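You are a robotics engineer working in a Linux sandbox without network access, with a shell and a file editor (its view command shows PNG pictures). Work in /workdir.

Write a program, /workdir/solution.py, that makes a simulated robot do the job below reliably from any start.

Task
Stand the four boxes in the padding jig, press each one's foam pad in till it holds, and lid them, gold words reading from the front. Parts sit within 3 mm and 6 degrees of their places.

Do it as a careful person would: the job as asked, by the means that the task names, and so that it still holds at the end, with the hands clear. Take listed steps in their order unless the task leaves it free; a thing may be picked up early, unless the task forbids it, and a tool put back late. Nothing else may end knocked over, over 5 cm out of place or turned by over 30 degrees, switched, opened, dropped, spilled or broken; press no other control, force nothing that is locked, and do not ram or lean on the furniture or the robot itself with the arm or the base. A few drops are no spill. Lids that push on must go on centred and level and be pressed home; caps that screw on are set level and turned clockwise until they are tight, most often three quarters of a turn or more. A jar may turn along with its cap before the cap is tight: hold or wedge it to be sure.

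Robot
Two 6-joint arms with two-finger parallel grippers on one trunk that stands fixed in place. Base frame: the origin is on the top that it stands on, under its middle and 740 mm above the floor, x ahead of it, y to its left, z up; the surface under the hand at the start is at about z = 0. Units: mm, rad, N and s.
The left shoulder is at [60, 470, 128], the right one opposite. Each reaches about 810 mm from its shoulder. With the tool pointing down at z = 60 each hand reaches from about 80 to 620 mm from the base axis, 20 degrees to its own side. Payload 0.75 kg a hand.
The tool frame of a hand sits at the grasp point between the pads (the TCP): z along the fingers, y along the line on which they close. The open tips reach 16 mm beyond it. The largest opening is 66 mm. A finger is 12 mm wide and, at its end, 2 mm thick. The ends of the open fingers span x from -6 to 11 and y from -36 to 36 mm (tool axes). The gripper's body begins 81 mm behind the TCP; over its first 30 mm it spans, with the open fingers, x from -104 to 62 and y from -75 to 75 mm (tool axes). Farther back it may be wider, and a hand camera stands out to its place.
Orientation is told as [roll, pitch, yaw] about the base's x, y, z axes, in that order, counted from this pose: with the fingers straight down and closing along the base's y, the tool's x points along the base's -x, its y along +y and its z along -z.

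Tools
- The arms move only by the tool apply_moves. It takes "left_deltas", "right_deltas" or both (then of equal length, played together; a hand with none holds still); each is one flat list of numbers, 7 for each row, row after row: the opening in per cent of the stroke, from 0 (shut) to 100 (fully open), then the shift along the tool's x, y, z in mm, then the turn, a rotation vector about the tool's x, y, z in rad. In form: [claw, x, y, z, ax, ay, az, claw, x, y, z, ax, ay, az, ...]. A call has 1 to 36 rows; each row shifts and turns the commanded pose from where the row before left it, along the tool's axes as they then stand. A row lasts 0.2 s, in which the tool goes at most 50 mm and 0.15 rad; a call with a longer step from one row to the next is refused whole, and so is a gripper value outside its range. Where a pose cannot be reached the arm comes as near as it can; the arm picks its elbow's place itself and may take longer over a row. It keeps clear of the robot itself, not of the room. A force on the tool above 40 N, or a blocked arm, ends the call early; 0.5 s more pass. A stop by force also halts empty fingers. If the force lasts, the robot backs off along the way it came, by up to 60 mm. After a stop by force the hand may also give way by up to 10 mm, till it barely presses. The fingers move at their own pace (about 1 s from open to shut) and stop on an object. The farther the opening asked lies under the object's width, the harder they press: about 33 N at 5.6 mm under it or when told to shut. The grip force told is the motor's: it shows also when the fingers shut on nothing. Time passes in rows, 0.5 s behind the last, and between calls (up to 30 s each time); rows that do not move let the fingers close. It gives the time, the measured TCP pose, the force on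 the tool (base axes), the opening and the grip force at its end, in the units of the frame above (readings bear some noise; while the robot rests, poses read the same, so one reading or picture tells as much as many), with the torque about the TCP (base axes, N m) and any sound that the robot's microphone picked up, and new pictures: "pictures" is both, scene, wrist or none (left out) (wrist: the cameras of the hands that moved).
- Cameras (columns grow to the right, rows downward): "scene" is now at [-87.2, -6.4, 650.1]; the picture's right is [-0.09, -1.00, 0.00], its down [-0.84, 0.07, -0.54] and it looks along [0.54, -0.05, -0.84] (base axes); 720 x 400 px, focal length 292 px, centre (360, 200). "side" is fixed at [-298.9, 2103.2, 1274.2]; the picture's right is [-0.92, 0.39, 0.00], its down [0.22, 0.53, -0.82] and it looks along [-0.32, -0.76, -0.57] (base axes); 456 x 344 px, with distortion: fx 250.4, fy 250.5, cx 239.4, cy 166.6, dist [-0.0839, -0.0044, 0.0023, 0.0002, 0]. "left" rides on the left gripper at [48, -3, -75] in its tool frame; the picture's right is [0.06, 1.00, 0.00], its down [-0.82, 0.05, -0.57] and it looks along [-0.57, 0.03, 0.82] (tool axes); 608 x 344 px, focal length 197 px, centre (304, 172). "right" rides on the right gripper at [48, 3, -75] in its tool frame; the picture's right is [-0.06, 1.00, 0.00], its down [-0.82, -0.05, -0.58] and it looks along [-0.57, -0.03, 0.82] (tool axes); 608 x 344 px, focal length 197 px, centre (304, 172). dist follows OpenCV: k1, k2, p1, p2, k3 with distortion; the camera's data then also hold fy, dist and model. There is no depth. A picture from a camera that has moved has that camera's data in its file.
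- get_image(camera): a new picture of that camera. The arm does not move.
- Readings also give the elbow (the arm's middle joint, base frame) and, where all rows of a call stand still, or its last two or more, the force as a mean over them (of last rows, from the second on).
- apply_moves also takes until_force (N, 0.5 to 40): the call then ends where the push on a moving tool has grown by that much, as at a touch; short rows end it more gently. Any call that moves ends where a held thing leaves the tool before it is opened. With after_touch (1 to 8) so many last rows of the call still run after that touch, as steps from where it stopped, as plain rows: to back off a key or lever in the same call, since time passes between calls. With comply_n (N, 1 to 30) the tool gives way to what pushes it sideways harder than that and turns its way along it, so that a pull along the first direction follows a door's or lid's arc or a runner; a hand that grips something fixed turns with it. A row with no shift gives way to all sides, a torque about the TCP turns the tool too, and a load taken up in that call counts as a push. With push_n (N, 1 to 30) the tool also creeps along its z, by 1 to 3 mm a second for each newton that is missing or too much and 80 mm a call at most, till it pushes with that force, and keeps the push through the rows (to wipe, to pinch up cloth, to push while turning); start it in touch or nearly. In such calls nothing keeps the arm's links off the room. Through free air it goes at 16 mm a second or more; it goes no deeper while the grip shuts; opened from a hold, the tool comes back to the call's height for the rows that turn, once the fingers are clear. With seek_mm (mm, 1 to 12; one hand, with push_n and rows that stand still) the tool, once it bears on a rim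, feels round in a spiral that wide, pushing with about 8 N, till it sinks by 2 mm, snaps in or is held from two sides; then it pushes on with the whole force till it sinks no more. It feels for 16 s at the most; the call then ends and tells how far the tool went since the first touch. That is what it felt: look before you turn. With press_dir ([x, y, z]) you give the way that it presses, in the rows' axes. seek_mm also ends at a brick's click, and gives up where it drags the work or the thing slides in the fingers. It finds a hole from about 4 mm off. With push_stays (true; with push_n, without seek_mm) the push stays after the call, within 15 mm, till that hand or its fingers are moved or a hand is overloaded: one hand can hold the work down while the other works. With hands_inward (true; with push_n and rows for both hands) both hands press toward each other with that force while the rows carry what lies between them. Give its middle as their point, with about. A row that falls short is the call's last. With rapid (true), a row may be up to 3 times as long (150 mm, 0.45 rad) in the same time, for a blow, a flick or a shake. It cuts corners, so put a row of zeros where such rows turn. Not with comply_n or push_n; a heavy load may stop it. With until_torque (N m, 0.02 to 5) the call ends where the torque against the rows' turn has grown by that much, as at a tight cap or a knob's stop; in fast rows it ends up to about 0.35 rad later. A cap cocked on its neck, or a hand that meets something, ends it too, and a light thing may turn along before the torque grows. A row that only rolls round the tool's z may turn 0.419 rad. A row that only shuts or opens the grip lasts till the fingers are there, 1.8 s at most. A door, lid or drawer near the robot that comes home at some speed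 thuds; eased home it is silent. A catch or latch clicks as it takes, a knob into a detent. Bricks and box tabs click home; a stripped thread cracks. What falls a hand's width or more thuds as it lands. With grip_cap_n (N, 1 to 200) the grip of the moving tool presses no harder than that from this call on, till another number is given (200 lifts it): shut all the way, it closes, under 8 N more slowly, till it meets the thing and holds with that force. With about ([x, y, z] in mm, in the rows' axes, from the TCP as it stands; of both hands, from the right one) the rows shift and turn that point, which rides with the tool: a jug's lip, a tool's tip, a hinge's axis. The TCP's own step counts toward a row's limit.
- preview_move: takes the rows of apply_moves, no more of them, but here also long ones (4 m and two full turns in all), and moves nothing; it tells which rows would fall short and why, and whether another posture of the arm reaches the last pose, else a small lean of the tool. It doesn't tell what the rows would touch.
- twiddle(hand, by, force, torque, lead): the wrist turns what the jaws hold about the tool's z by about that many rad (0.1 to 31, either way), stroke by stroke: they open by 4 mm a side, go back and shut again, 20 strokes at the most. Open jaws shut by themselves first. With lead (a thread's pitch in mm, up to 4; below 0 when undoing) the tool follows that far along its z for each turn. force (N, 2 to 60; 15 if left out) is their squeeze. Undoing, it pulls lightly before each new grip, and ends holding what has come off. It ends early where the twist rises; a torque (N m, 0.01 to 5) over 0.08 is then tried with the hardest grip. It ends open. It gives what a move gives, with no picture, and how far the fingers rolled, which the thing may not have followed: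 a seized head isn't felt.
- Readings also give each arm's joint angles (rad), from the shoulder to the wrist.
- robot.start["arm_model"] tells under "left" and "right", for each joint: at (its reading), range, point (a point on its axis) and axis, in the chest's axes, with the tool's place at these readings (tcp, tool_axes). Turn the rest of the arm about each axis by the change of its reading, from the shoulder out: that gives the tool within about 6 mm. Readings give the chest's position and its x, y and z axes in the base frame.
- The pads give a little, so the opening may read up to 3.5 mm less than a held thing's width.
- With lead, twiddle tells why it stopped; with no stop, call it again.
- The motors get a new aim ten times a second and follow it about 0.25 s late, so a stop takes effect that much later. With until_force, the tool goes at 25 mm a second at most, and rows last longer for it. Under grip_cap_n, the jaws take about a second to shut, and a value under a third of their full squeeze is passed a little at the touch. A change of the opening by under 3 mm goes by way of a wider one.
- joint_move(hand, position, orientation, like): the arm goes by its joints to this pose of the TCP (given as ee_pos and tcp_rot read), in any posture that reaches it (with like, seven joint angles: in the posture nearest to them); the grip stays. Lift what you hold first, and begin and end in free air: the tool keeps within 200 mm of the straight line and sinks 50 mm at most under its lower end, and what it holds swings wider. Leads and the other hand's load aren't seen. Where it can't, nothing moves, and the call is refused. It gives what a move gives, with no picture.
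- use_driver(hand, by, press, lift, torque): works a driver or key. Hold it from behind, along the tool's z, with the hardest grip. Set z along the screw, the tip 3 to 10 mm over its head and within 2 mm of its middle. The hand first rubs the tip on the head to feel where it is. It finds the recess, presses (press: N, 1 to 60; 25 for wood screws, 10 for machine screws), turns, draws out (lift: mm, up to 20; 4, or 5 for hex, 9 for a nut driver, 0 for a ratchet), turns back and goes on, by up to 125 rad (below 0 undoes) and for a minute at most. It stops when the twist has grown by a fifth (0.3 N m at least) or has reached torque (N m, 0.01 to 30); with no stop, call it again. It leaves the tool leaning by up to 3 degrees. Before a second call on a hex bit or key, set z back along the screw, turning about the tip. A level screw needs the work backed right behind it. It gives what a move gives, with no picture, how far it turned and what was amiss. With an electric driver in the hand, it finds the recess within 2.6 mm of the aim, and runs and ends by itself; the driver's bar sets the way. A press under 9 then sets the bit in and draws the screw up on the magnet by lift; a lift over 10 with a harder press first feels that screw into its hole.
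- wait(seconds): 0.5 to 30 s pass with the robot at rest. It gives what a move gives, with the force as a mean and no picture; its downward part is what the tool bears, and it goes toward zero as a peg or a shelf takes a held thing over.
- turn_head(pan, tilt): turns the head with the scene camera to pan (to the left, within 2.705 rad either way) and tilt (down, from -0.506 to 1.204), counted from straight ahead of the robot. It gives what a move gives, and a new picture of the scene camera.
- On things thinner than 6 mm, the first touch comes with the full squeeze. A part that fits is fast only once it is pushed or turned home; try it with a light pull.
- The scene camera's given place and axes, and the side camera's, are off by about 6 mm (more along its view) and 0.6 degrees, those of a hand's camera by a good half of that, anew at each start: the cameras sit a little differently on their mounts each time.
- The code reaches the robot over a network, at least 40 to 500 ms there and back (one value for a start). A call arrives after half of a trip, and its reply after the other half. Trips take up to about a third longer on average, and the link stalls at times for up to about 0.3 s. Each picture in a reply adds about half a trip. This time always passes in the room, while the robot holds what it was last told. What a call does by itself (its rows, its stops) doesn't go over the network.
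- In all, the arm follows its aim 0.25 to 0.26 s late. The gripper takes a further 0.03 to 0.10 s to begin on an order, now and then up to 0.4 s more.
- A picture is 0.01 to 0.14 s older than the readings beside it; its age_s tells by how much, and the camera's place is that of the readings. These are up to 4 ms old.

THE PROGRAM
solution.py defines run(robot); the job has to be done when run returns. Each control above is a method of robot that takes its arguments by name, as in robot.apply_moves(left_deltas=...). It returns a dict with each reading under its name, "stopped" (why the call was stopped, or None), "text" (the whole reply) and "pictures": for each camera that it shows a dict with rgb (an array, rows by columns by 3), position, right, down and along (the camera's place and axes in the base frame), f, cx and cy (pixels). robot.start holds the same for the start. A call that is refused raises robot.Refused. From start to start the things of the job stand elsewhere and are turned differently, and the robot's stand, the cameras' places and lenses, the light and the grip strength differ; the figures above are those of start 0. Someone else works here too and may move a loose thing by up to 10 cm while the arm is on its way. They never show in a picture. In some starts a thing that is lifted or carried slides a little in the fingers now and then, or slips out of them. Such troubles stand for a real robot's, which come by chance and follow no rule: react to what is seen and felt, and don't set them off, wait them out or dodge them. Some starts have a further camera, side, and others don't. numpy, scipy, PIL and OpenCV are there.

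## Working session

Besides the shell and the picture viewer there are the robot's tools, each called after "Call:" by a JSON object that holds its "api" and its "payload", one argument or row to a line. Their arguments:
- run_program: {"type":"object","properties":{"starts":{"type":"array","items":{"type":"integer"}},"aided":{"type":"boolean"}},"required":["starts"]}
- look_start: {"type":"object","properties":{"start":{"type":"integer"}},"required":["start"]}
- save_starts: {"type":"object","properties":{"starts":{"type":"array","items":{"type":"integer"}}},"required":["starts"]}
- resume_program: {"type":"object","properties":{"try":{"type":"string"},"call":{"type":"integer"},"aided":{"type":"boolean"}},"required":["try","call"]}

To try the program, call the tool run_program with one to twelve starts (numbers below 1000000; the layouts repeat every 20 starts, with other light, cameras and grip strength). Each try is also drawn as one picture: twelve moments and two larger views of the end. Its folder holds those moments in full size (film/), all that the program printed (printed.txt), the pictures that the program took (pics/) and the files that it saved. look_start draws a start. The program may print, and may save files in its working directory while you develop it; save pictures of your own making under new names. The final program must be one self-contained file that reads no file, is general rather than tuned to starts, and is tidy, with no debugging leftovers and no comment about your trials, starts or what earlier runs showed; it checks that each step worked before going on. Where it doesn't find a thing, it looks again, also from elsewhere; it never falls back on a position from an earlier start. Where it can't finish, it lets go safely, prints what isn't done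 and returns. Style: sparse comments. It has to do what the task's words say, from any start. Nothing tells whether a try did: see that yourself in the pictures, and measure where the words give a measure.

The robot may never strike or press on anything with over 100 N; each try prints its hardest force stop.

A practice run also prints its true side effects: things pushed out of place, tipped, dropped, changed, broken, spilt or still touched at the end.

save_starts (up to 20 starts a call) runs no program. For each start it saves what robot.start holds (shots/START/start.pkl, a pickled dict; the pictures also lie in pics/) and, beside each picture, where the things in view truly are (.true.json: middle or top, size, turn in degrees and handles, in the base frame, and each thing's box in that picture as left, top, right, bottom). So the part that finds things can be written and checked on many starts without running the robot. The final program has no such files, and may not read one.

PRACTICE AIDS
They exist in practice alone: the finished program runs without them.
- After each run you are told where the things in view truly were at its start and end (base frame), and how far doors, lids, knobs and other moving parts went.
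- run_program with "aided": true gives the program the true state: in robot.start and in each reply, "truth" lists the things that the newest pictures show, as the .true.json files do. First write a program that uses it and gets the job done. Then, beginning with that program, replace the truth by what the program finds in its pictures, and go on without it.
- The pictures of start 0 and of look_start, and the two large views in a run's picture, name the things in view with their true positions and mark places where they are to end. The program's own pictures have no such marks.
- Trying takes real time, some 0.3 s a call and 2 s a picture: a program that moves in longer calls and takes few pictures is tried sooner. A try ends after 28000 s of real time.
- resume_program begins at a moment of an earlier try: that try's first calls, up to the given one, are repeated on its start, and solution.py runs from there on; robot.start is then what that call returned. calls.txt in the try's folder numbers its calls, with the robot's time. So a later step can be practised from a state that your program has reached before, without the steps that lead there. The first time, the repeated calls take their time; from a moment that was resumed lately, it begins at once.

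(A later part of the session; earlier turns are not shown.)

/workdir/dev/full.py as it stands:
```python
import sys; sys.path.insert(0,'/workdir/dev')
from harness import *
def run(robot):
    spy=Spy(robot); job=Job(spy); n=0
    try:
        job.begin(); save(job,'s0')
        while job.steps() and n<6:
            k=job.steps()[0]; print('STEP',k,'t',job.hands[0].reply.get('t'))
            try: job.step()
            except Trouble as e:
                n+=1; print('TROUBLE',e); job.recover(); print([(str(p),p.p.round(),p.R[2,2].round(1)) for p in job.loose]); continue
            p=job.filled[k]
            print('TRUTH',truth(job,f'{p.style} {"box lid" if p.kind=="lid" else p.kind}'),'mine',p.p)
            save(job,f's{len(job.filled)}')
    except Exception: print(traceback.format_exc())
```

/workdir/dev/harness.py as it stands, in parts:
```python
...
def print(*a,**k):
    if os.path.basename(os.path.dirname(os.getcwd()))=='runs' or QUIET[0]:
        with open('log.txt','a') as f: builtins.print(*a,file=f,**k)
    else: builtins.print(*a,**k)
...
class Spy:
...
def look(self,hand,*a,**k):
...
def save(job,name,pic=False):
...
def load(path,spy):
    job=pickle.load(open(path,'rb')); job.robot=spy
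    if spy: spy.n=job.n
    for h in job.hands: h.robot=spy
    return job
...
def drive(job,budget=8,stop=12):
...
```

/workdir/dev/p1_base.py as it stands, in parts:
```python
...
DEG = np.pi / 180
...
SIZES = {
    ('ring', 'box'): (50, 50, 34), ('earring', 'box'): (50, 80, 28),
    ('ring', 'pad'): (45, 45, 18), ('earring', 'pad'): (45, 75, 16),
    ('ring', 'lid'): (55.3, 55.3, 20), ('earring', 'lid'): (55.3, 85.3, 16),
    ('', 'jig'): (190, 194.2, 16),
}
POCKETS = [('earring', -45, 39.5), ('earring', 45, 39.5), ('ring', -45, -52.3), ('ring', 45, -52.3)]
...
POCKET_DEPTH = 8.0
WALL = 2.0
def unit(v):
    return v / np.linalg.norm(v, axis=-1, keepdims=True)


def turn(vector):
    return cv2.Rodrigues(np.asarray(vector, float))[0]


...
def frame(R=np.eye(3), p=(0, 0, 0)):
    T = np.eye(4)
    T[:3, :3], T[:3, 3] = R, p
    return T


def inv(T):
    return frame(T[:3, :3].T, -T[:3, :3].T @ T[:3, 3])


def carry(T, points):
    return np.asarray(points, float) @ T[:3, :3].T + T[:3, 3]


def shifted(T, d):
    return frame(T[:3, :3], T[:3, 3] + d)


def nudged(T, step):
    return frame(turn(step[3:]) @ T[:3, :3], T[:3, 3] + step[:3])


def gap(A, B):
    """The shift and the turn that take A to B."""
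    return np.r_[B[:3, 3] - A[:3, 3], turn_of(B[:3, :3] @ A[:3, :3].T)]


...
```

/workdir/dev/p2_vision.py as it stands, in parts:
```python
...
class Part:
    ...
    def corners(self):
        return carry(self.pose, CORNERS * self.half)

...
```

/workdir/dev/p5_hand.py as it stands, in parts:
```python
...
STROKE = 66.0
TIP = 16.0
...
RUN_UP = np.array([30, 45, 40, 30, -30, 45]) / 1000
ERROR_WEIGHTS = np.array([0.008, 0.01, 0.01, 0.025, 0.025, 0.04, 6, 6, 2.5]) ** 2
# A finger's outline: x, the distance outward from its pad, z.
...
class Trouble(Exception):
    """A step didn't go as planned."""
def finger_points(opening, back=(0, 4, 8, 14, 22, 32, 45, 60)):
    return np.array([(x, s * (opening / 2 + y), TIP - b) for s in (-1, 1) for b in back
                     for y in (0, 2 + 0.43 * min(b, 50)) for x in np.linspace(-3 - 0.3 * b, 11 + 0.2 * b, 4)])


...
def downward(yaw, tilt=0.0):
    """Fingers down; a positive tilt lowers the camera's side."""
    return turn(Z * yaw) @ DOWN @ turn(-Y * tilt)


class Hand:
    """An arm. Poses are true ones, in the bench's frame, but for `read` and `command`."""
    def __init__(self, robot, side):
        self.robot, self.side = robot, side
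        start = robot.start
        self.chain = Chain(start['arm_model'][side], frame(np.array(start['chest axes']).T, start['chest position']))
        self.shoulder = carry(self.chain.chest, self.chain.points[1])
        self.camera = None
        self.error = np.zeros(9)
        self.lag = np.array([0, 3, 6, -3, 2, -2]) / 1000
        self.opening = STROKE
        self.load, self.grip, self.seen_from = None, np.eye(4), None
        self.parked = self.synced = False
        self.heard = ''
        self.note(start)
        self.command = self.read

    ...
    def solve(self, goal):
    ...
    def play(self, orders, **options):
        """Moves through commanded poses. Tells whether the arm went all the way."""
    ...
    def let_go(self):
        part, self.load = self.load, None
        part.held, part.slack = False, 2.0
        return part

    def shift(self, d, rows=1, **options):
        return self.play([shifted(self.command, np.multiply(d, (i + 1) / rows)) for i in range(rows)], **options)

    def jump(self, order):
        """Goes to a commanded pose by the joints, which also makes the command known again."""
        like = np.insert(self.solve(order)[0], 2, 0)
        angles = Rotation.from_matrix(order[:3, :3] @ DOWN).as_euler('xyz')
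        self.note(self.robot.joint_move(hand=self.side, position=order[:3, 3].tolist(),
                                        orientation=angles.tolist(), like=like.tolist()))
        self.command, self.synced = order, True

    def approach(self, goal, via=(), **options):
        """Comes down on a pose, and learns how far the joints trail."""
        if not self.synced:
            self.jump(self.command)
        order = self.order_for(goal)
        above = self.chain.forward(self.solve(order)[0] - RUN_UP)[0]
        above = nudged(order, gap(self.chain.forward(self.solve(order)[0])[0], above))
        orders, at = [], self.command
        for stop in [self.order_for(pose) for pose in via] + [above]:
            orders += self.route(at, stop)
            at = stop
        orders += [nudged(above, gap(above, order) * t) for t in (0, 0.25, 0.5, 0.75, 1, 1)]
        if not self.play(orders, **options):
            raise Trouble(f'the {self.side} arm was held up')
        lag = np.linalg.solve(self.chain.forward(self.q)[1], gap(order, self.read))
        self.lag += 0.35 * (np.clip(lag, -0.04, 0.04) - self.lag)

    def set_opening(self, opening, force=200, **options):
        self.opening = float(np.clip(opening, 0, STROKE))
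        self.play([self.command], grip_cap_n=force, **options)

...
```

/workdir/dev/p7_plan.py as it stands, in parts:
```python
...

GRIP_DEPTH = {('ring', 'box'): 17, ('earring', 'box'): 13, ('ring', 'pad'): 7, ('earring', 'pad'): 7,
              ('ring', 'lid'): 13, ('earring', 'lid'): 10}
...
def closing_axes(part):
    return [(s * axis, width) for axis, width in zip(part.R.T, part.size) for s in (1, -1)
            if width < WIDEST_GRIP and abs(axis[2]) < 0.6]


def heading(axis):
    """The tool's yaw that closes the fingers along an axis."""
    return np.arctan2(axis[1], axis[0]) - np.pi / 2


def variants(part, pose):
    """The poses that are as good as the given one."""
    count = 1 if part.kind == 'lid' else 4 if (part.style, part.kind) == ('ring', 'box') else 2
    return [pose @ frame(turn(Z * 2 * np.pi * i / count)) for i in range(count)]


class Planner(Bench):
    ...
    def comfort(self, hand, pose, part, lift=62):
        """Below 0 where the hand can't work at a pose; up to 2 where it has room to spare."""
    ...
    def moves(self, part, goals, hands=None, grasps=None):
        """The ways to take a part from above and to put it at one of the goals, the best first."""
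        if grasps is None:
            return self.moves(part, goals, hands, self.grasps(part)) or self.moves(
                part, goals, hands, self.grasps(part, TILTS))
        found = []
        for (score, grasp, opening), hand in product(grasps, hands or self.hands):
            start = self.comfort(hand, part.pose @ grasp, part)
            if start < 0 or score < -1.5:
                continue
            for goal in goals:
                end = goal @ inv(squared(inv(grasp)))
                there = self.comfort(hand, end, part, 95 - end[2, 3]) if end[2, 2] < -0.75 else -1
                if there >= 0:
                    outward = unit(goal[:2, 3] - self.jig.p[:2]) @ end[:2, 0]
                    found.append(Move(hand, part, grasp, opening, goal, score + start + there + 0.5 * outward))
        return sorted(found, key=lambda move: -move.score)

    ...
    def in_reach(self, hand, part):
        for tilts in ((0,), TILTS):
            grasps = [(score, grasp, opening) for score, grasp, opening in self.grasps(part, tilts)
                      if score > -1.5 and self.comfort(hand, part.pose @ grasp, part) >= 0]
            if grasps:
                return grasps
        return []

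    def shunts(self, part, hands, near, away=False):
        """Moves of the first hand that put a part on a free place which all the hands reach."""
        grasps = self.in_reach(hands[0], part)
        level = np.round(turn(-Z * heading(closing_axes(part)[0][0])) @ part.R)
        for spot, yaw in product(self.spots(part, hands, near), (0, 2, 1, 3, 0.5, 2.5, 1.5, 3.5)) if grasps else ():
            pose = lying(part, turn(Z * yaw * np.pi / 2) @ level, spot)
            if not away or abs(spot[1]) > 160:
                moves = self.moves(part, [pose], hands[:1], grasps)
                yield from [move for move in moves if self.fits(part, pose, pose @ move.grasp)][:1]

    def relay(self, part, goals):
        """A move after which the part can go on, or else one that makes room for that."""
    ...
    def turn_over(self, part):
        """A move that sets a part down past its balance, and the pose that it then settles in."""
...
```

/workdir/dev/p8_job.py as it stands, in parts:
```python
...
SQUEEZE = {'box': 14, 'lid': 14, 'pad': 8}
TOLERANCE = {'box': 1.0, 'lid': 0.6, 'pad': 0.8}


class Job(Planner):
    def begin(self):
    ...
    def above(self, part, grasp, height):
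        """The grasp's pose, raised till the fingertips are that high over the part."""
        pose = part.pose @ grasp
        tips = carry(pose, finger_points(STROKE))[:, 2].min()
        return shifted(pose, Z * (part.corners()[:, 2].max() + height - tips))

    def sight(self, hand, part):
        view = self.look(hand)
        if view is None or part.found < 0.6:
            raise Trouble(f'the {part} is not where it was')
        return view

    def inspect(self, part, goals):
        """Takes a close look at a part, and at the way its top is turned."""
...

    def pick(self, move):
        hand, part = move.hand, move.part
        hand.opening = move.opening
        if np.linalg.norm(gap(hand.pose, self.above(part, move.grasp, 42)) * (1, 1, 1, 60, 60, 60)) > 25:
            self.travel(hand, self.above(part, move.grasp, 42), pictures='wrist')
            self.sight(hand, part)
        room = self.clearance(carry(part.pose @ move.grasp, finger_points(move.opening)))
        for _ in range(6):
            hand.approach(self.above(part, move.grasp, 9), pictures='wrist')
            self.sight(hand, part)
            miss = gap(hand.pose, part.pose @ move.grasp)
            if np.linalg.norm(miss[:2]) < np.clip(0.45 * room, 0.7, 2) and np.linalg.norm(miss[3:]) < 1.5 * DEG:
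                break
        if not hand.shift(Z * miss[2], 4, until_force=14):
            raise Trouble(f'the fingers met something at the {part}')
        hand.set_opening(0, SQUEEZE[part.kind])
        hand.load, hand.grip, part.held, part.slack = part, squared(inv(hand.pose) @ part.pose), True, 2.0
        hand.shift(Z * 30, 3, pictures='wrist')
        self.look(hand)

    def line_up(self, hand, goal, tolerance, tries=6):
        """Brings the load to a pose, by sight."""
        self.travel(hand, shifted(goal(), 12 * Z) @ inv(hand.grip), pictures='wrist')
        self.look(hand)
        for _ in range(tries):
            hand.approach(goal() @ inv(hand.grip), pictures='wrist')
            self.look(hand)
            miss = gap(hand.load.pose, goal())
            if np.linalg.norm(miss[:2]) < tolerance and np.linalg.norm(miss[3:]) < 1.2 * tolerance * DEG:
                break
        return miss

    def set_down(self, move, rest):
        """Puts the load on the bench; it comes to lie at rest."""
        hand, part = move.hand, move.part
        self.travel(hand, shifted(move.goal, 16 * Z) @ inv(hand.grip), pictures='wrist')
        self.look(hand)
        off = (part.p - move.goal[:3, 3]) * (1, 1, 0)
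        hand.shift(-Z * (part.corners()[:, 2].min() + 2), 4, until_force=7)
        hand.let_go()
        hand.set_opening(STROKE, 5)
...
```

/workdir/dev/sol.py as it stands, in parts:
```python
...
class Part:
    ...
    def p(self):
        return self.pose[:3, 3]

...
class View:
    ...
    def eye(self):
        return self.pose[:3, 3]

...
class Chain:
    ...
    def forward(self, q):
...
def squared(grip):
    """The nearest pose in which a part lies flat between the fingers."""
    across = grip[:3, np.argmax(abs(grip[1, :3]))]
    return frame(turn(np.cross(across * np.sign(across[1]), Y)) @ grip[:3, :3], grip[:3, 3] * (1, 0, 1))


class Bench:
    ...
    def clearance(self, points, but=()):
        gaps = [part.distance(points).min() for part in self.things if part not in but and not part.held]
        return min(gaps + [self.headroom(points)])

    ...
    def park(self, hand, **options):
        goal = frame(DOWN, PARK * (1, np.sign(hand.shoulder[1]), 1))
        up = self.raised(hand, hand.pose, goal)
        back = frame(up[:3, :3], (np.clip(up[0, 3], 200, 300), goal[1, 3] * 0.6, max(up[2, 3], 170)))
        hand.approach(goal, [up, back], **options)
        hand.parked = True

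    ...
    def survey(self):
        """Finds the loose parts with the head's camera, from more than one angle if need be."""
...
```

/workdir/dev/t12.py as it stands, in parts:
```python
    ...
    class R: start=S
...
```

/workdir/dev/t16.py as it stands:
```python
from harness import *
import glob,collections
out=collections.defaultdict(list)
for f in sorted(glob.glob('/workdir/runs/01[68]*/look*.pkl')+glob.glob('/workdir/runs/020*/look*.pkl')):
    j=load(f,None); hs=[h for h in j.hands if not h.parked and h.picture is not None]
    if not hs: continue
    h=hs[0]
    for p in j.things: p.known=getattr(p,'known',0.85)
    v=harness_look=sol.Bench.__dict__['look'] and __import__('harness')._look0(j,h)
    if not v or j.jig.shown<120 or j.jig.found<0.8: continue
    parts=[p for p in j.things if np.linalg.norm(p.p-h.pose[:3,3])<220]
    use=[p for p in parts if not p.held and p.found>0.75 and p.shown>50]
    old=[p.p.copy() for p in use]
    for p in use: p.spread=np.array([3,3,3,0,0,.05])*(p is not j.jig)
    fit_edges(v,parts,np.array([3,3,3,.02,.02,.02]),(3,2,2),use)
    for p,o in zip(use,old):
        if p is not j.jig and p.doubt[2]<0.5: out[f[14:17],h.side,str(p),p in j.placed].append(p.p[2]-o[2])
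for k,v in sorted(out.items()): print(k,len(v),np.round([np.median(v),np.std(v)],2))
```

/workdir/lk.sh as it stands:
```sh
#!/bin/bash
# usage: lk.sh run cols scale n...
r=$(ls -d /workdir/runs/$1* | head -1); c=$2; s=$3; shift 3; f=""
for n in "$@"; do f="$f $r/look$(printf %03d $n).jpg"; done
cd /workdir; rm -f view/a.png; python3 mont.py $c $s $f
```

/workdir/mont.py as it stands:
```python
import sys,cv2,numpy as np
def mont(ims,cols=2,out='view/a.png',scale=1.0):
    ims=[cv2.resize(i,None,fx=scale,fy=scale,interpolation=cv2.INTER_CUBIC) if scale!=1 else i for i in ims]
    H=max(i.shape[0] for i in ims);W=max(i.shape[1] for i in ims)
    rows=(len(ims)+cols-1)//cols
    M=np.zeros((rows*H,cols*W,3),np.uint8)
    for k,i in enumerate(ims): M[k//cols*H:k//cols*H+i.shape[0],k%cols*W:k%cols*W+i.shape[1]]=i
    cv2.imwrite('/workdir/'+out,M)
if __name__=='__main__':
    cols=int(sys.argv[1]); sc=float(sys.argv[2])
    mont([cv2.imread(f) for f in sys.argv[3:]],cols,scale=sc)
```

```bash
cd /workdir/dev; sed -i 's/p.doubt\[2\]<0.5/p.doubt[2]<1.3/; s/j.jig.found<0.8/j.jig.found<0.5/' t16.py; python3 t16.py;  grep -A0 'look#\|TRY\|lined\|^in' ../runs/020*/log.txt | sed 's/look#//; s/ \+/ /g' | awk '$1>=112 && $1<=150 || /TRY earring/' | cut -c1-230 | head -24
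```

```text
('016', 'left', 'earring box', True) 17 [-1.13  0.43]
('016', 'left', 'ring box', False) 2 [-1.13  0.58]
('016', 'left', 'ring box', True) 26 [0.66 0.46]
('016', 'left', 'ring pad', False) 3 [-1.26  0.33]
('018', 'left', 'earring box', True) 2 [-0.94  0.78]
('018', 'left', 'ring lid', True) 2 [-0.2  0.2]
('018', 'right', 'ring box', True) 7 [0.29 0.35]
('018', 'right', 'ring lid', True) 2 [-0.38  0.03]
('020', 'right', 'earring box', True) 1 [-0.34  0.  ]
('020', 'right', 'ring box', True) 1 [-0.12  0.  ]
 112 r at [142.56 77.17 82.85] d [-0.09 1.03 0.25] [-0.61 -2.74 -0.33] | rbox:0.88/72 ebox:0.85/151 rpad:0.77/61
 113 r at [146.03 76.13 50.07] d [ 0.63 -0.13 -0.18] [0.15 0.28 0. ] | rbox:0.64/40 ebox:0.71/160 rpad:0.77/30
 116 r at [143.99 74.05 44.53] d [ 0.25 -0.11 -0.33] [-0.02 0.05 0.03] | rbox:0.80/35 ebox*:0.72/138 rpad:1.00/31 | grip [ 1.82 -0.04 16.07] [ 0.01 1.81 -0.01]
 117 r at [ 361.05 -107.97 59.07] d [ 0.69 -0.34 -3.76] [ 0.63 1.14 -0.62] | jig:0.70/162 ebox*:0.95/118 epad:0.71/66 rpad:0.00/28 rbox:0.00/67 | grip [ 1.84 -0.01 16.24] [0. 1.78 0.03]
 118 r at [ 359.91 -107.82 50.46] d [-0.39 0.14 0.16] [-0.01 -0.06 0.03] | jig:0.75/137 ebox*:0.95/117 epad:0.70/60 rpad:0.00/27 rbox:0.00/79 | grip [ 1.84 -0.03 16.3 ] [-0. 1.81 0.03]
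 119 r at [ 360.26 -107.44 37.41] d [-0.03 -0.15 -0.16] [0.01 0.1 0.09] | jig:0.76/112 ebox*:0.97/117 epad:0.77/43 rpad:0.00/23 rbox:0.01/93 | grip [ 1.76 -0.03 16.35] [0. 1.56 0.01]
 121 r at [ 356.88 -110.22 58.96] d [ 0.18 0.14 -0.02] [-0.04 -0.07 0.03] | jig:0.86/123 epad:0.69/69 rpad:0.00/28 rbox:0.01/86 ebox:0.93/113
 123 r at [ 498.24 -314.46 75.4 ] d [ 0.21 -2.82 -0.06] [ 0.16 0.37 -0.42] | elid:0.99/131
 124 r at [ 495.39 -312.9 72.03] d [ 0.96 -0.33 -0.28] [-0.05 -0.22 0.29] | jig:0.39/21 elid:1.00/69 rlid:1.00/50 rlid:0.97/51 elid:1.00/132 epad:0.99/68
 125 r at [ 493.57 -310.93 39.92] d [ 0.02 0.23 -0.29] [-0.03 -0.05 0.04] | elid:1.00/75 elid:1.00/142 epad:0.98/76
 128 r at [ 489.12 -312.08 36.08] d [0.06 0.09 0.22] [0.01 0.04 0.04] | elid:1.00/61 elid*:0.99/121 epad:1.00/40 | grip [ 3.34 -0.07 12.46] [ 0.02 -0.01 0.08]
 129 r at [ 357.53 -104.3 72.11] d [-1.47 2.89 0.75] [-0.09 -0.11 0.06] | jig:0.65/175 elid*:0.96/102 epad:0.60/73 rpad:0.05/35 rbox:0.00/39 | grip [ 3.38 0.02 12.4 ] [-0. 0.11 0.05]
 130 r at [ 359.43 -107.26 59.77] d [ 0.37 0.11 -0.14] [ 0.04 0.04 -0.1 ] | jig:0.74/174 elid*:0.96/102 epad:0.65/69 rpad:0.00/30 rbox:0.00/72 | grip [ 3.49 0.02 13.63] [ 0. -0.64 0.02]
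 131 r at [ 358.19 -109.01 59.2 ] d [ 0.09 -0.13 0.15] [0. 0. 0.02] | jig:0.78/172 elid*:0.97/102 epad:0.57/70 rpad:0.00/32 rbox:0.00/75 | grip [ 3.5 0.01 13.68] [ 0. -0.68 0.01]
TRY earring [-0.05 -1.39] [-0.01 -0.08 0.14] -> [0.08 0.12] depth 9.8 True
 134 r at [ 359.68 -106.91 73.83] d [ 0.08 -0.08 -0.1 ] [-0.02 0.05 0.03] | jig:0.69/201 elid*:0.96/103 epad:0.65/77 rpad:0.04/36 rbox:0.01/40 | grip [ 3.44 0.01 13.63] [ 0. -0.6 0.01]
 135 r at [ 359.21 -107.29 61.94] d [-0.14 -0.01 -0.17] [ 0. -0.05 0.01] | jig:0.75/183 elid*:0.97/102 epad:0.56/71 rpad:0.03/32 rbox:0.00/72 | grip [ 3.46 0.01 13.67] [ 0.01 -0.6 0.02]
TRY earring [0.88 0.32] [0.05 0.07 0.01] -> [ 0.26 -0.06] depth 1.9 False
 140 r at [ 355.85 -109.66 72.34] d [-0.19 -0.05 0.32] [ 0.05 -0.12 0.05] | jig:0.56/131 elid*:0.80/103 epad:0.60/76 rpad:0.04/36 rbox:0.01/40 | grip [1.96 0.25 9.68] [ 0.01 -1.12 -0.13]
 141 r at [ 359.3 -107. 58.94] d [ 0.2 -0.07 -0.23] [ 0.01 0.12 -0.04] | jig:0.76/185 elid*:0.90/99 epad:0.60/69 rpad:0.00/32 rbox:0.00/71 | grip [ 2.26 -0.02 8.93] [-0.01 0.2 -0.45]
 142 r at [ 358.64 -107.66 57.77] d [0.18 0.13 0.12] [ 0.01 -0.06 0.08] | jig:0.78/169 elid*:0.89/99 epad:0.61/67 rpad:0.00/30 rbox:0.02/69 | grip [ 2.37 -0.01 8.85] [-0. 0.19 -0.42]
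TRY earring [-0.91 -0.03] [ 0.08 -0.22 0.02] -> [-1.5 1.11] depth 0.3 False
 147 r at [ 359.6 -107.96 69.03] d [ 0.1 -0.18 0.14] [-0.08 0. -0.06] | jig:0.59/146 elid*:0.94/83 epad:0.64/72 rpad:0.02/32 rbox:0.00/37 | grip [ 1.96 -0.01 8.11] [-0.02 -0.17 -0.26]
 148 r at [ 360.16 -105.64 56.82] d [-0.17 0.09 -0.1 ] [ 0.08 0.05 -0.04] | jig:0.68/177 elid*:0.86/98 epad:0.60/66 rpad:0.00/30 rbox:0.01/71 | grip [2.17 0.01 8.12] [-0.01 -0.17 -0.31]
```

```bash
cd /workdir; ./lk.sh 020 2 0.75 117 121 130 135
```

```text
(no output)
```

View /workdir/view/a.png

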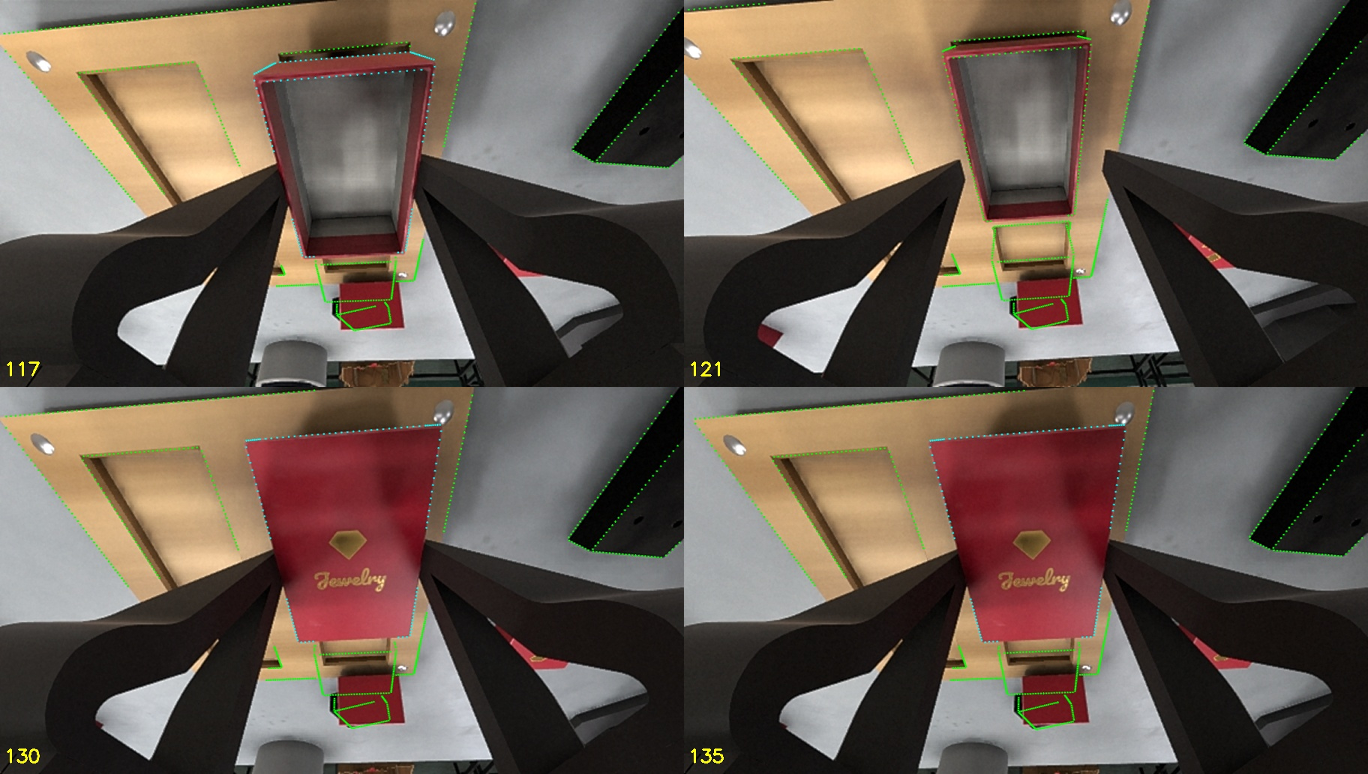

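```bash
cd /workdir; grep 'look#\|TRY\|TROUB' runs/020*/log.txt | sed 's/look#//; s/ \+/ /g' | awk '($1>=60 && $1<=111) || /TRY ring|TROU/' | sed 's/ d \[[^]]*\] \[[^]]*\]//' | cut -c1-170 | tail -32
```

```text
TRY ring [0.66 0.16] [-0.08 -0.46 0.16] -> [0.22 0.59] depth 15.6 True
TRY ring [ 0.69 -0.34] [-0.02 0.06 -0.07] -> [ 0.61 -1.03] depth 11.2 False
TRY ring [-2.41 0.08] [-0.13 0.2 0.01] -> [-1.52 0.76] depth 12.3 True
TRY ring [1.09 2.7 ] [ 0.26 2.46 -0.03] -> [3.96 3. ] depth 0.7 False
TRY ring [ 0.05 -1.28] [ 0.04 0.64 -0.22] -> [2.44 0.07] depth 10.7 False
TRY ring [ 1.25 -0.87] [-0.26 0.25 -0.1 ] -> [1.27 0.22] depth 10.6 False
 62 r at [ 266.11 -107. 80.35] | jig:0.95/162 rlid*:0.00/66 ebox:0.61/60 rbox:0.00/15 | grip [ 1.09 -0.11 12.69] [ 0.07 12.87 -0.1 ]
 63 r at [ 265.3 -107.86 67.89] | jig:0.96/175 rlid*:0.00/63 ebox:0.66/50 rbox:0.00/10 | grip [ 1.09 -0.11 12.69] [ 0.07 12.87 -0.1 ]
TRY ring [-2.52 -0.17] [-0.09 0.21 -0.08] -> [-2.93 0.17] depth 9.9 False
 67 r at [ 266.77 -106.81 77.98] | jig:0.95/161 rlid*:0.00/66 ebox:0.59/61 rbox:0.04/16 | grip [ 1.09 -0.11 12.69] [ 0.07 12.87 -0.1 ]
 68 r at [ 271. -104.46 73.15] | jig:0.93/135 rlid*:0.00/65 ebox:0.59/61 epad:1.00/12 rbox:0.02/42 | grip [ 1.09 -0.11 12.69] [ 0.07 12.87 -0.1 ]
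 69 r at [ 270.46 -106.95 72.89] | jig:0.92/135 rlid*:0.00/65 ebox:0.59/64 rbox:0.05/19 | grip [ 1.09 -0.11 12.69] [ 0.07 12.87 -0.1 ]
TRY ring [2.79 0.79] [ 0.09 -0.47 -0.08] -> [-1.54 0.34] depth 14.3 False
 73 r at [ 264.66 -110.13 77.07] | jig:0.77/173 rlid*:0.00/68 ebox:0.62/58 rbox:0.00/12 | grip [ 1.09 -0.11 12.69] [ 0.07 12.87 -0.1 ]
 74 r at [ 266.99 -109.59 66.02] | jig:0.76/165 rlid*:0.00/62 ebox:0.66/43 rbox:0.05/11 | grip [ 1.09 -0.11 12.69] [ 0.07 12.87 -0.1 ]
 75 r at [ 265.58 -108.73 67.42] | jig:0.95/170 rlid*:0.00/62 ebox:0.63/49 rbox:0.06/10 | grip [ 1.09 -0.11 12.69] [ 0.07 12.87 -0.1 ]
TRY ring [-2.2 -1.05] [-0.16 0.05 -0.2 ] -> [-1.55 -0.3 ] depth 13.8 True
 78 r at [ 269.4 -104.88 80.02] | jig:0.92/145 rlid*:0.00/69 ebox:0.56/66 epad:1.00/9 rbox:0.00/42 | grip [ 1.09 -0.11 12.69] [ 0.07 12.87 -0.1 ]
 79 r at [ 269.61 -106.13 67.47] | jig:0.95/154 rlid*:0.00/63 ebox:0.58/55 rbox:0.00/16 | grip [ 1.09 -0.11 12.69] [ 0.07 12.87 -0.1 ]
TRY ring [1.76 1.59] [0.02 0.38 0.21] -> [2.29 3.45] depth 12.3 False
 83 r at [ 264.77 -109.32 80.1 ] | jig:0.96/166 rlid*:0.00/68 ebox:0.63/60 rbox:0.00/14 | grip [ 1.09 -0.11 12.69] [ 0.07 12.87 -0.1 ]
 84 r at [ 267.21 -110.22 70.92] | jig:0.75/155 rlid*:0.00/65 ebox:0.58/58 rbox:0.04/14 | grip [ 1.09 -0.11 12.69] [ 0.07 12.87 -0.1 ]
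 85 r at [ 264.2 -109.77 66.95] | jig:0.75/178 rlid*:0.00/63 ebox:0.68/46 | grip [ 1.09 -0.11 12.69] [ 0.07 12.87 -0.1 ]
TRY ring [-3.65 -2.1 ] [-0.19 0.38 -0.22] -> [-3.17 -1.54] depth 14.0 True
 90 r at [ 251.36 -251.27 37.83] | jig:0.90/41 rlid*:0.00/93 rlid:1.00/36 rbox:0.17/23 | grip [ 1.09 -0.11 12.69] [ 0.07 12.87 -0.1 ]
 97 l at [356.57 75.17 81.67] | jig:0.64/103 ebox:0.84/145 epad:1.00/81 rpad:1.00/21 rbox:0.00/14
 98 l at [352.99 72.11 83.33] | jig:0.61/85 ebox:1.00/30 ebox:0.78/147 epad:1.00/100
 99 l at [353.67 70.71 51.27] | jig:0.54/72 ebox:0.87/159 epad:0.99/95
 102 l at [349.5 74.72 42.46] | jig:0.81/37 ebox*:0.94/135 epad:1.00/91 | grip [ 0.78 -0.05 15.83] [-0. -0.88 0.1 ]
 103 l at [138.71 12.11 45.35] | jig:0.98/72 ebox*:0.81/135 rpad:1.00/58 | grip [ 0.74 -0.02 16.2 ] [-0. -0.72 0.07]
 108 r at [138.21 11.64 85.48] | jig:0.98/108 rbox:0.66/24 ebox:0.18/149 rpad:1.00/53 rbox:0.00/15
TROUBLE the earring box is not where it was
```

```bash
cd /workdir; ls runs/020*/look0[45]*.jpg | sed 's/.*look//' | tr '\n' ' '; ./lk.sh 020 3 0.5 44 45 49 50 51 54 55 58 62
```

```text
040.jpg 043.jpg 044.jpg 045.jpg 050.jpg 051.jpg 052.jpg 056.jpg 057.jpg 058.jpg [ WARN:0@0.020] global loadsave.cpp:275 findDecoder imread_('/workdir/runs/020_start26/look049.jpg'): can't open/read file: check file path/integrity
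[ WARN:0@0.027] global loadsave.cpp:275 findDecoder imread_('/workdir/runs/020_start26/look054.jpg'): can't open/read file: check file path/integrity
[ WARN:0@0.027] global loadsave.cpp:275 findDecoder imread_('/workdir/runs/020_start26/look055.jpg'): can't open/read file: check file path/integrity
Traceback (most recent call last):
  File "/workdir/mont.py", line 11, in <module>
    mont([cv2.imread(f) for f in sys.argv[3:]],cols,scale=sc)
    ~~~~^^^^^^^^^^^^^^^^^^^^^^^^^^^^^^^^^^^^^^^^^^^^^^^^^^^^^
  File "/workdir/mont.py", line 3, in mont
    ims=[cv2.resize(i,None,fx=scale,fy=scale,interpolation=cv2.INTER_CUBIC) if scale!=1 else i for i in ims]
         ~~~~~~~~~~^^^^^^^^^^^^^^^^^^^^^^^^^^^^^^^^^^^^^^^^^^^^^^^^^^^^^^^^
cv2.error: OpenCV(4.12.0) /io/opencv/modules/imgproc/src/resize.cpp:4208: error: (-215:Assertion failed) !ssize.empty() in function 'resize'
```

```bash
cd /workdir; ./lk.sh 020 3 0.5 40 43 45 50 52 56 58 62 108; sed 's/ \+/ /g' runs/020*/log.txt | grep -E '#(3[89]|4[0-9]|5[0-9]|60|61) ' | sed 's/ d \[[^]]*\] \[[^]]*\]//; s/the force on the tool changed.*/force/' | cut -c1-190
```

```text
 look#38 r at [ 269.12 -107.58 83.14] | jig:1.00/212 rlid*:0.97/73 ebox:1.00/33 | grip [ 0.93 -0.08 15.8 ] [-0. -1.02 0.03]
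 look#39 r at [ 268.52 -108.48 70.52] | jig:1.00/232 rlid*:0.95/74 ebox:1.00/27 | grip [ 0.93 -0.08 15.8 ] [ 0. -1.05 0.04]
 look#40 r at [ 268.38 -107.65 70.83] | jig:1.00/232 rlid*:0.97/73 ebox:1.00/23 | grip [ 0.91 -0.07 15.84] [ 0. -1.1 0.05]
 #41 right {'until_force': 9} pos [271.7, -107.4, 53.0] F [0.7, -2.2, 5.9] w 54.5 12.8 
 look#43 r at [ 269.1 -106.43 83.77] | jig:1.00/211 rlid*:0.95/74 ebox:1.00/33 | grip [ 0.94 -0.06 15.81] [-0. -0.15 0.05]
 look#44 r at [ 272.07 -107.5 73.59] | jig:1.00/236 rlid*:0.96/69 ebox:1.00/33 | grip [ 0.94 -0.09 15.8 ] [-0. 0.1 0.04]
 look#45 r at [ 271.61 -105.13 72.16] | jig:1.00/233 rlid*:0.95/72 ebox:1.00/34 | grip [ 1.02 -0.06 15.77] [0. 2.58 0.06]
 #46 right {'until_force': 9} pos [276.7, -105.2, 64.7] F [1.4, 1.1, 1.2] w 54.5 13.0 STOP stopped in row 4 (right hand): force
 #47 right {'push_n': 8, 'seek_mm': 4, 'press_dir': [0.020998456534033823, 0.024991884191473433, 0.9994670932790876]} pos [278.9, -105.9, 62.8] F [-1.4, -3.6, 10.0] w 54.5 12.8 {'the right t
 look#50 r at [ 268.91 -108.61 82.67] | jig:0.97/212 rlid*:0.99/75 ebox:0.81/45 | grip [ 1.14 -0.09 12.78] [ 0.07 10.16 -0.12]
 look#51 r at [ 270.61 -109.23 69.65] | jig:0.94/157 rlid*:0.99/72 ebox:0.64/54 rbox:0.00/16 | grip [ 1.09 -0.11 12.72] [ 0.07 12.51 -0.11]
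 look#52 r at [ 267.96 -109. 70.81] | jig:0.94/157 rlid*:0.99/71 ebox:0.59/57 rbox:0.00/14 | grip [ 1.09 -0.11 12.69] [ 0.07 12.87 -0.1 ]
 #53 right {'until_force': 9} pos [273.9, -107.5, 52.1] F [0.1, -1.5, 5.4] w 54.5 12.4 STOP stopped in row 4 (right hand): force
 look#56 r at [ 269.61 -106.7 79.02] | jig:0.94/141 rlid*:0.00/65 ebox:0.58/65 epad:1.00/11 rbox:0.05/42 | grip [ 1.09 -0.11 12.69] [ 0.07 12.87 -0.1 ]
 look#57 r at [ 268.65 -107.46 67.97] | jig:0.95/157 rlid*:0.00/63 ebox:0.60/54 rbox:0.00/15 | grip [ 1.09 -0.11 12.69] [ 0.07 12.87 -0.1 ]
 look#58 r at [ 269.07 -108.53 68.22] | jig:0.94/150 rlid*:0.00/64 ebox:0.59/52 rbox:0.00/15 | grip [ 1.09 -0.11 12.69] [ 0.07 12.87 -0.1 ]
 #59 right {'until_force': 9} pos [272.6, -107.6, 52.1] F [0.4, 0.3, 2.4] w 54.5 12.1 STOP stopped in row 4 (right hand): force
```

View /workdir/view/a.png

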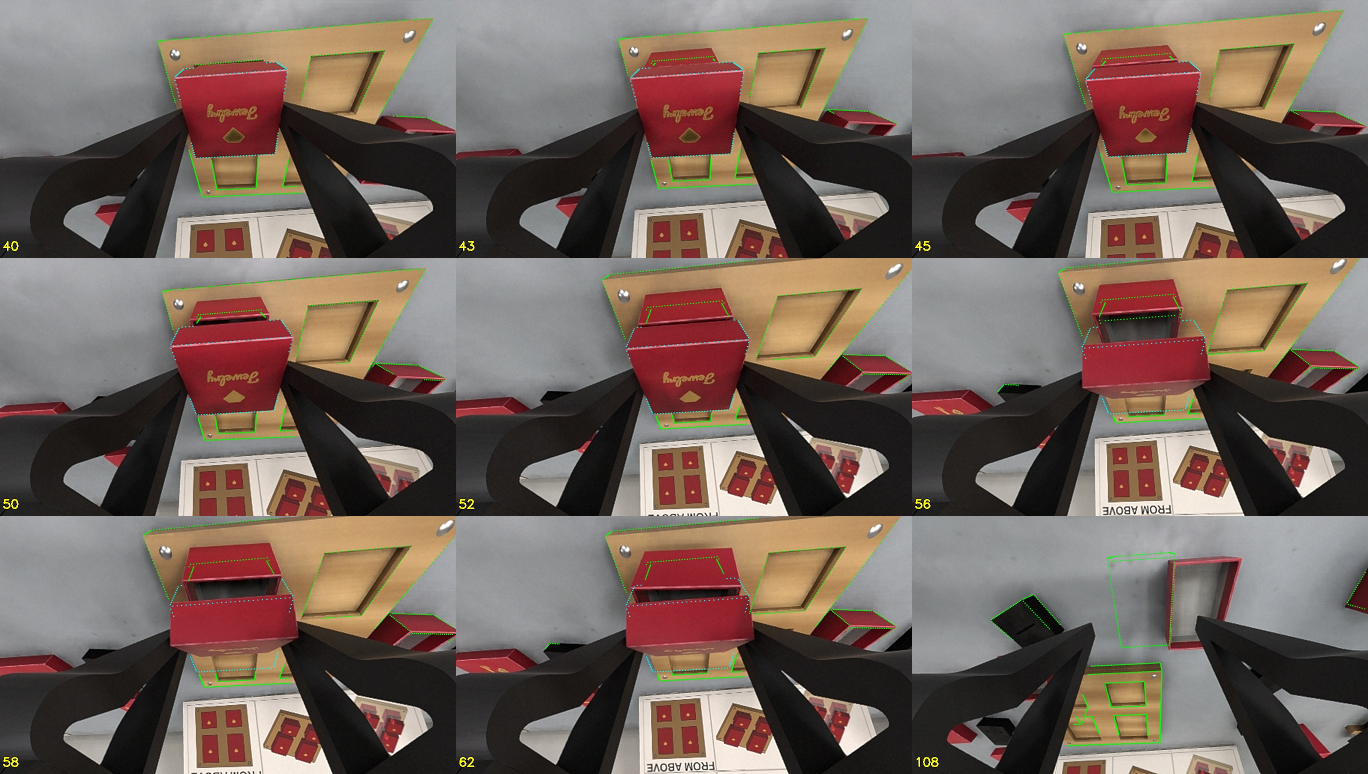

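```bash
cd /workdir; python3 - <<'E'
def sub(f,a,b,n=1):
    s=open(f).read(); assert a in s,(f,a); open(f,'w').write(s.replace(a,b,n))
sub('dev/p1_base.py',"(190, 194.2, 16)","(190, 194.2, 17)")
f='dev/p5_hand.py'
sub(f,'''ERROR_WEIGHTS =''','''BACKLASH = np.array([4, 15, 12, 0, 7, 0]) / 1000
ERROR_WEIGHTS =''')
sub(f,'''    def jump(self, order):''','''    def lift(self, height, **options):
        """Goes straight up, after taking up the play of the joints that turn back."""
        J = self.chain.forward(self.q)[1]
        travel = np.linalg.solve(J, np.r_[0, 0, height, 0, 0, 0])
        start = nudged(self.command, J @ (-np.sign(RUN_UP) * BACKLASH * (travel * np.sign(RUN_UP) < -0.005)))
        return self.play([shifted(start, Z * height * t) for t in (0, 0.2, 0.55, 1)], **options)

    def jump(self, order):''')
sub(f,'''        self.lag += 0.35 * (np.clip(lag, -0.04, 0.04) - self.lag)
''','''        self.visits = self.visits + 1 if np.linalg.norm(goal[:3, 3] - self.visited) < 45 else 1
        self.visited = goal[:3, 3]
        self.lag += max(0.9 / self.visits, 0.3) * (np.clip(lag, -0.04, 0.04) - self.lag)
''')
sub(f,'''        self.opening = STROKE
''','''        self.visited, self.visits = np.zeros(3), 0
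        self.opening = STROKE
''')
f='dev/p7_plan.py'
sub(f,"('ring', 'pad'): 7, ('earring', 'pad'): 7","('ring', 'pad'): 7, ('earring', 'pad'): 6")
sub(f,'''            start = self.comfort(hand, part.pose @ grasp, part)
            if start < 0 or score < -1.5:''','''            start = 0 if part.held else self.comfort(hand, part.pose @ grasp, part)
            if start < 0 or score < -1.5:''')
sub(f,'''        grasps = self.in_reach(hands[0], part)
        level = np.round(turn(-Z * heading(closing_axes(part)[0][0])) @ part.R)
''','''        grasps = [(0, inv(hands[0].grip), STROKE)] if part.held else self.in_reach(hands[0], part)
        level = levelled(part.R)
''')
sub(f,'''def variants(part, pose):''','''def levelled(R):
    """The nearest way to lie flat, turned square to the bench."""
    k = np.argmax(abs(R[2]))
    down, ahead = np.eye(3)[k] * np.sign(R[2, k]), np.eye(3)[k - 1]
    return np.array([ahead, np.cross(down, ahead), down])


def variants(part, pose):''')
s=open('dev/p8_job.py').read()
i=s.index('    def pick(self, move):')
s=s[:i]+'''    def pick(self, move):
        hand, part = move.hand, move.part
        hand.opening = move.opening
        if np.linalg.norm(gap(hand.pose, self.above(part, move.grasp, 42)) * (1, 1, 1, 60, 60, 60)) > 25:
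            self.travel(hand, self.above(part, move.grasp, 42), pictures='wrist')
            self.sight(hand, part)
        room = self.clearance(carry(part.pose @ move.grasp, finger_points(move.opening)))
        self.line_up(hand, lambda: self.above(part, move.grasp, 9), np.clip(0.4 * room, 0.7, 1.8), part)
        if not hand.shift(Z * (gap(hand.pose, part.pose @ move.grasp)[2] + 0.5), 4, until_force=12):
            raise Trouble(f'the fingers met something at the {part}')
        hand.set_opening(0, SQUEEZE[part.kind])
        hand.load, hand.grip, part.held, part.slack = part, squared(inv(hand.pose) @ part.pose), True, 2.0
        hand.lift(24, pictures='wrist')
        self.look(hand)

    def line_up(self, hand, goal, tolerance, part):
        """Brings the tool to goal(), which changes with what is seen of the part."""
        def miss():
            off = gap(hand.pose, goal())
            return max(np.linalg.norm(off[:2]), np.linalg.norm(off[3:]) * 45, abs(off[2]) / 4)

        for limit in tolerance * np.array([1, 1.2, 1.5, 2]):
            for repeat in range(5):
                hand.approach(goal())
                if miss() < limit * (0.85 + 0.1 * repeat):
                    break
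            self.sight(hand, part)
            if miss() < 1.25 * limit:
                return
        raise Trouble(f'the {hand.side} hand could not be lined up')

    def set_down(self, move, rest):
        """Puts the load on the bench; it comes to lie at rest."""
        hand, part = move.hand, move.part
        self.travel(hand, shifted(move.goal, 16 * Z) @ inv(hand.grip), pictures='wrist')
        self.look(hand)
        off = (part.p - move.goal[:3, 3]) * (1, 1, 0)
        hand.shift(-Z * (part.corners()[:, 2].min() + 2), 5, until_force=7)
        hand.let_go()
        hand.set_opening(STROKE, 5)
        part.pose = shifted(rest, off)
        if abs(hand.pose[2, 1]) > 0.3:
            hand.shift(-25 * unit(hand.pose[:3, 2] * (1, 1, 0)), 3)
        hand.lift(30)

    def fetch(self, part, goal):
        """Rights a part, hands it across if need be, and picks it up for its goal."""
        for _ in range(8):
            goals = variants(part, goal)
            if not part.checked:
                self.inspect(part, goals)
            if part.upright:
                moves = self.moves(part, goals)
                if moves:
                    self.pick(moves[0])
                    return moves[0]
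            move, rest = (not part.upright and self.turn_over(part)) or (self.relay(part, goals), None)
            self.pick(move)
            self.set_down(move, move.goal if rest is None else rest)
            part.checked &= rest is None
        raise Trouble(f'could not take up the {part}')

    def seat(self, pocket):
        style, x, y = pocket
        height = self.jig.half[2] - POCKET_DEPTH + SIZES[style, 'box'][2] / 2
        return self.jig.pose @ frame(p=(x, y, height))

    def home(self, part, pocket):
        """Where a part is to end."""
        if part.kind == 'box':
            return self.seat(pocket)
        box = self.filled[pocket, 'box']
        rise = box.half[2] - part.half[2]
        return box.pose @ frame(p=Z * (WALL + (rise if part.kind == 'lid' else -rise)))

    def settle(self, part, pocket):
        part.pose, part.slack = self.home(part, pocket), 2.0
        self.loose.remove(part)
        self.filled[pocket, part.kind] = part

    def peek(self, hand, hover, host):
        """Holds the load beside its place, so that the camera sees past it."""
        back = -unit(hover[:3, 0] * (1, 1, 0)) * (host is not self.jig)
        for distance in (30, 18, 0):
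            pose = shifted(hover, 14 * Z + distance * back)
            if self.comfort(hand, pose, hand.load, 20) >= 0:
                break
        host.slack = 1.0
        self.travel(hand, pose, pictures='wrist')
        self.sight(hand, hand.load)
        if host is not self.jig and host.shown > 40 and host.found < 0.3:
            raise Trouble(f'the {host} has left its pocket')

    def insert(self, move, pocket):
        """Lowers a box into its pocket, a pad into its box or a lid over it, and lets go."""
        hand, part = move.hand, move.part
        twist = inv(self.home(part, pocket)) @ move.goal
        host = self.filled.get((pocket, 'box'), self.jig)
        mouth = host.p[2] + host.half[2]
        for offset in RETRY_OFFSETS:
            def hover():
                pose = self.home(part, pocket) @ twist
                return shifted(pose, (*offset, mouth + HOVER + part.half[2] - pose[2, 3])) @ inv(hand.grip)

            self.peek(hand, hover(), host)
            self.line_up(hand, hover, TOLERANCE[part.kind], part)
            print('lined', part, gap(hover(), hand.pose))
            drop = part.p[2] - self.home(part, pocket)[2, 3]
            if part.kind == 'pad':
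                drop = min(drop, carry(hand.pose, finger_points(hand.width))[:, 2].min() - mouth - 2)
            hand.shift(-Z * drop, int(drop / 2.5) + 1, until_force=7, pictures='wrist')
            self.sight(hand, part)
            depth = mouth - np.sort(part.corners()[:, 2])[3]
            print('in', part, gap(self.home(part, pocket) @ twist, part.pose), 'depth', depth)
            if depth > ENTERED[part.kind]:
                hand.let_go()
                self.settle(part, pocket)
                hand.set_opening(abs(hand.grip[1, :3]) @ part.size + 11)
                return
            hand.lift(12)
        raise Trouble(f'the {part} would not go in')

    def press(self, hand, part, box, force, offset=(0, 0)):
        """Presses on a part with the shut fingertips; tells how far it stands above its place."""
        top = part.p[2] + part.half[2]
        tip = np.r_[carry(box.pose, (*offset, 0))[:2], box.p[2] + box.half[2] + (9 if part.kind == 'pad' else 16)]
        yaw = heading(hand.pose[:3, 1])
        poses = [frame(downward(yaw + a * np.pi / 2, tilt * DEG), tip) @ frame(p=(-4, 0, -TIP))
                 for tilt in (0, 14, -14) for a in (0, 1, -1, 2)]
        pose = next((pose for pose in poses if self.comfort(hand, pose, part, 25) >= 0), poses[0])
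        self.travel(hand, shifted(pose, 12 * Z))
        hand.set_opening(0, 10)
        hand.approach(pose)
        drop = hand.pose[2, 3] - pose[2, 3] + tip[2] - top + force / 1.4
        hand.shift(-Z * drop, int(drop / 3.5), until_force=force)
        proud = carry(hand.pose, (4, 0, TIP))[2] - top
        hand.lift(tip[2] - top + 12)
        return proud

    def press_home(self, hand, part, pocket):
        box = self.filled[pocket, 'box']
        reach = part.half[1] - 14
        for force, along in ((11, 0), (16, reach), (16, -reach), (22, 0)):
            proud = self.press(hand, part, box, force, (0, along))
            print('pressed', part, proud, hand.heard)
            if proud < 3.5 and (part.kind == 'lid' or 'snap' in hand.heard):
                return
        if proud > 3.5:
            raise Trouble(f'the {part} does not go home')

    def check(self, hand, part, pocket):
        """Looks whether a part that has been let go sits in its place."""
        hand.opening = STROKE
        hand.play([shifted(hand.command, Z * (part.p[2] + part.half[2] + 45 - hand.pose[2, 3]).clip(0))] * 3,
                  grip_cap_n=200, pictures='wrist')
        self.filled[pocket, 'box'].slack = 1.0
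        self.look(hand)
        off = gap(self.home(part, pocket), part.pose)
        print('check', part, part.found, part.shown, off)
        if part.kind != 'pad' and (part.found < 0.55 or np.linalg.norm(off[:2]) > 3.5):
            raise Trouble(f'the {part} does not sit in its place')

    def steps(self):
        pockets = sorted(POCKETS, key=lambda pocket: (pocket[0] != 'ring', self.seat(pocket)[1, 3]))
        return [(pocket, kind) for kind in ('box', 'pad', 'lid') for pocket in pockets
                if (pocket, kind) not in self.filled]

    def step(self):
        pocket, kind = self.steps()[0]
        parts = [part for part in self.loose if (part.style, part.kind) == (pocket[0], kind)]
        if not parts:
            raise Trouble(f'no {pocket[0]} {kind} was found')
        part = min(parts, key=lambda part: part.p[1])
        move = self.fetch(part, self.home(part, pocket))
        hand = move.hand
        hand.heard = ''
        self.insert(move, pocket)
        try:
            hand.lift(26)
            if kind != 'box':
                self.press_home(hand, part, pocket)
            self.check(hand, part, pocket)
        except Trouble:
            del self.filled[pocket, kind]
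            raise

    def unload(self, hand):
        hand.lift(15)
        for move in self.shunts(hand.load, [hand], hand.load.p):
            return self.set_down(move, move.goal)

    def recover(self):
        for hand in self.hands:
            if hand.load:
                self.unload(hand)
            if not hand.parked:
                hand.set_opening(STROKE if hand.width > 1 else 0)
                hand.lift(25)
                hand.opening = STROKE
        self.survey()
'''
s=s.replace("TOLERANCE = {'box': 1.0, 'lid': 0.6, 'pad': 0.8}","""TOLERANCE = {'box': 1.0, 'lid': 0.6, 'pad': 0.8}
ENTERED = {'box': 5.0, 'lid': 3.5, 'pad': 2.5}
HOVER = 4.5
RETRY_OFFSETS = [(0, 0), (0, 0), (0.9, 0), (-0.9, 0), (0, 0.9), (0, -0.9)]""")
s=s.replace("""        if view is None or part.found < 0.6:
            raise Trouble(f'the {part} is not where it was')""","""        if view is None or part.found < (0.5 if part.held else 0.6):
            raise Trouble(f'the {part} is not where it was')""")
open('dev/p8_job.py','w').write(s)
s=open('dev/harness.py').read()
s+='''
_lift=sol.Hand.lift
def lift(self,height,**k):
    a=self.pose; q=self.q; r=_lift(self,height,**k)
    print('  lift',self.side[0],round(height),'moved',gap(a,self.pose)[:3],'dq',((self.q-q)*1000).round(),'lag',(np.linalg.solve(self.chain.forward(self.q)[1],gap(self.command,self.read))*1000).round(),(self.lag*1000).round())
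    return r
sol.Hand.lift=lift
def whole(robot):
    job=Job(Spy(robot))
    try: job.begin(); save(job,'s0')
    except Exception: print(traceback.format_exc()); return
    drive(job)
    for h in job.hands: job.park(h)
    print('END',len(job.filled))
'''
open('dev/harness.py','w').write(s)
E
python3 dev/build.py; cat > solution.py <<'E'
import sys; sys.path.insert(0,'/workdir/dev')
from harness import whole as run
E
cp solution.py dev/full.py; cd dev; python3 t12.py 0 4
```

```text
0 rb:L | rb:tl tl L | eb:L | eb:tl L | rp:L | rp:L | ep:R | ep:L | rl:R | rl:L | el:R | el:R<28 6.3
4 rb:R | rb:tl tl L | eb:R<28 | eb:tl L | rp:R | rp:L | ep:R | ep:L | rl:R | rl:R | el:R | el:R 2.9
```

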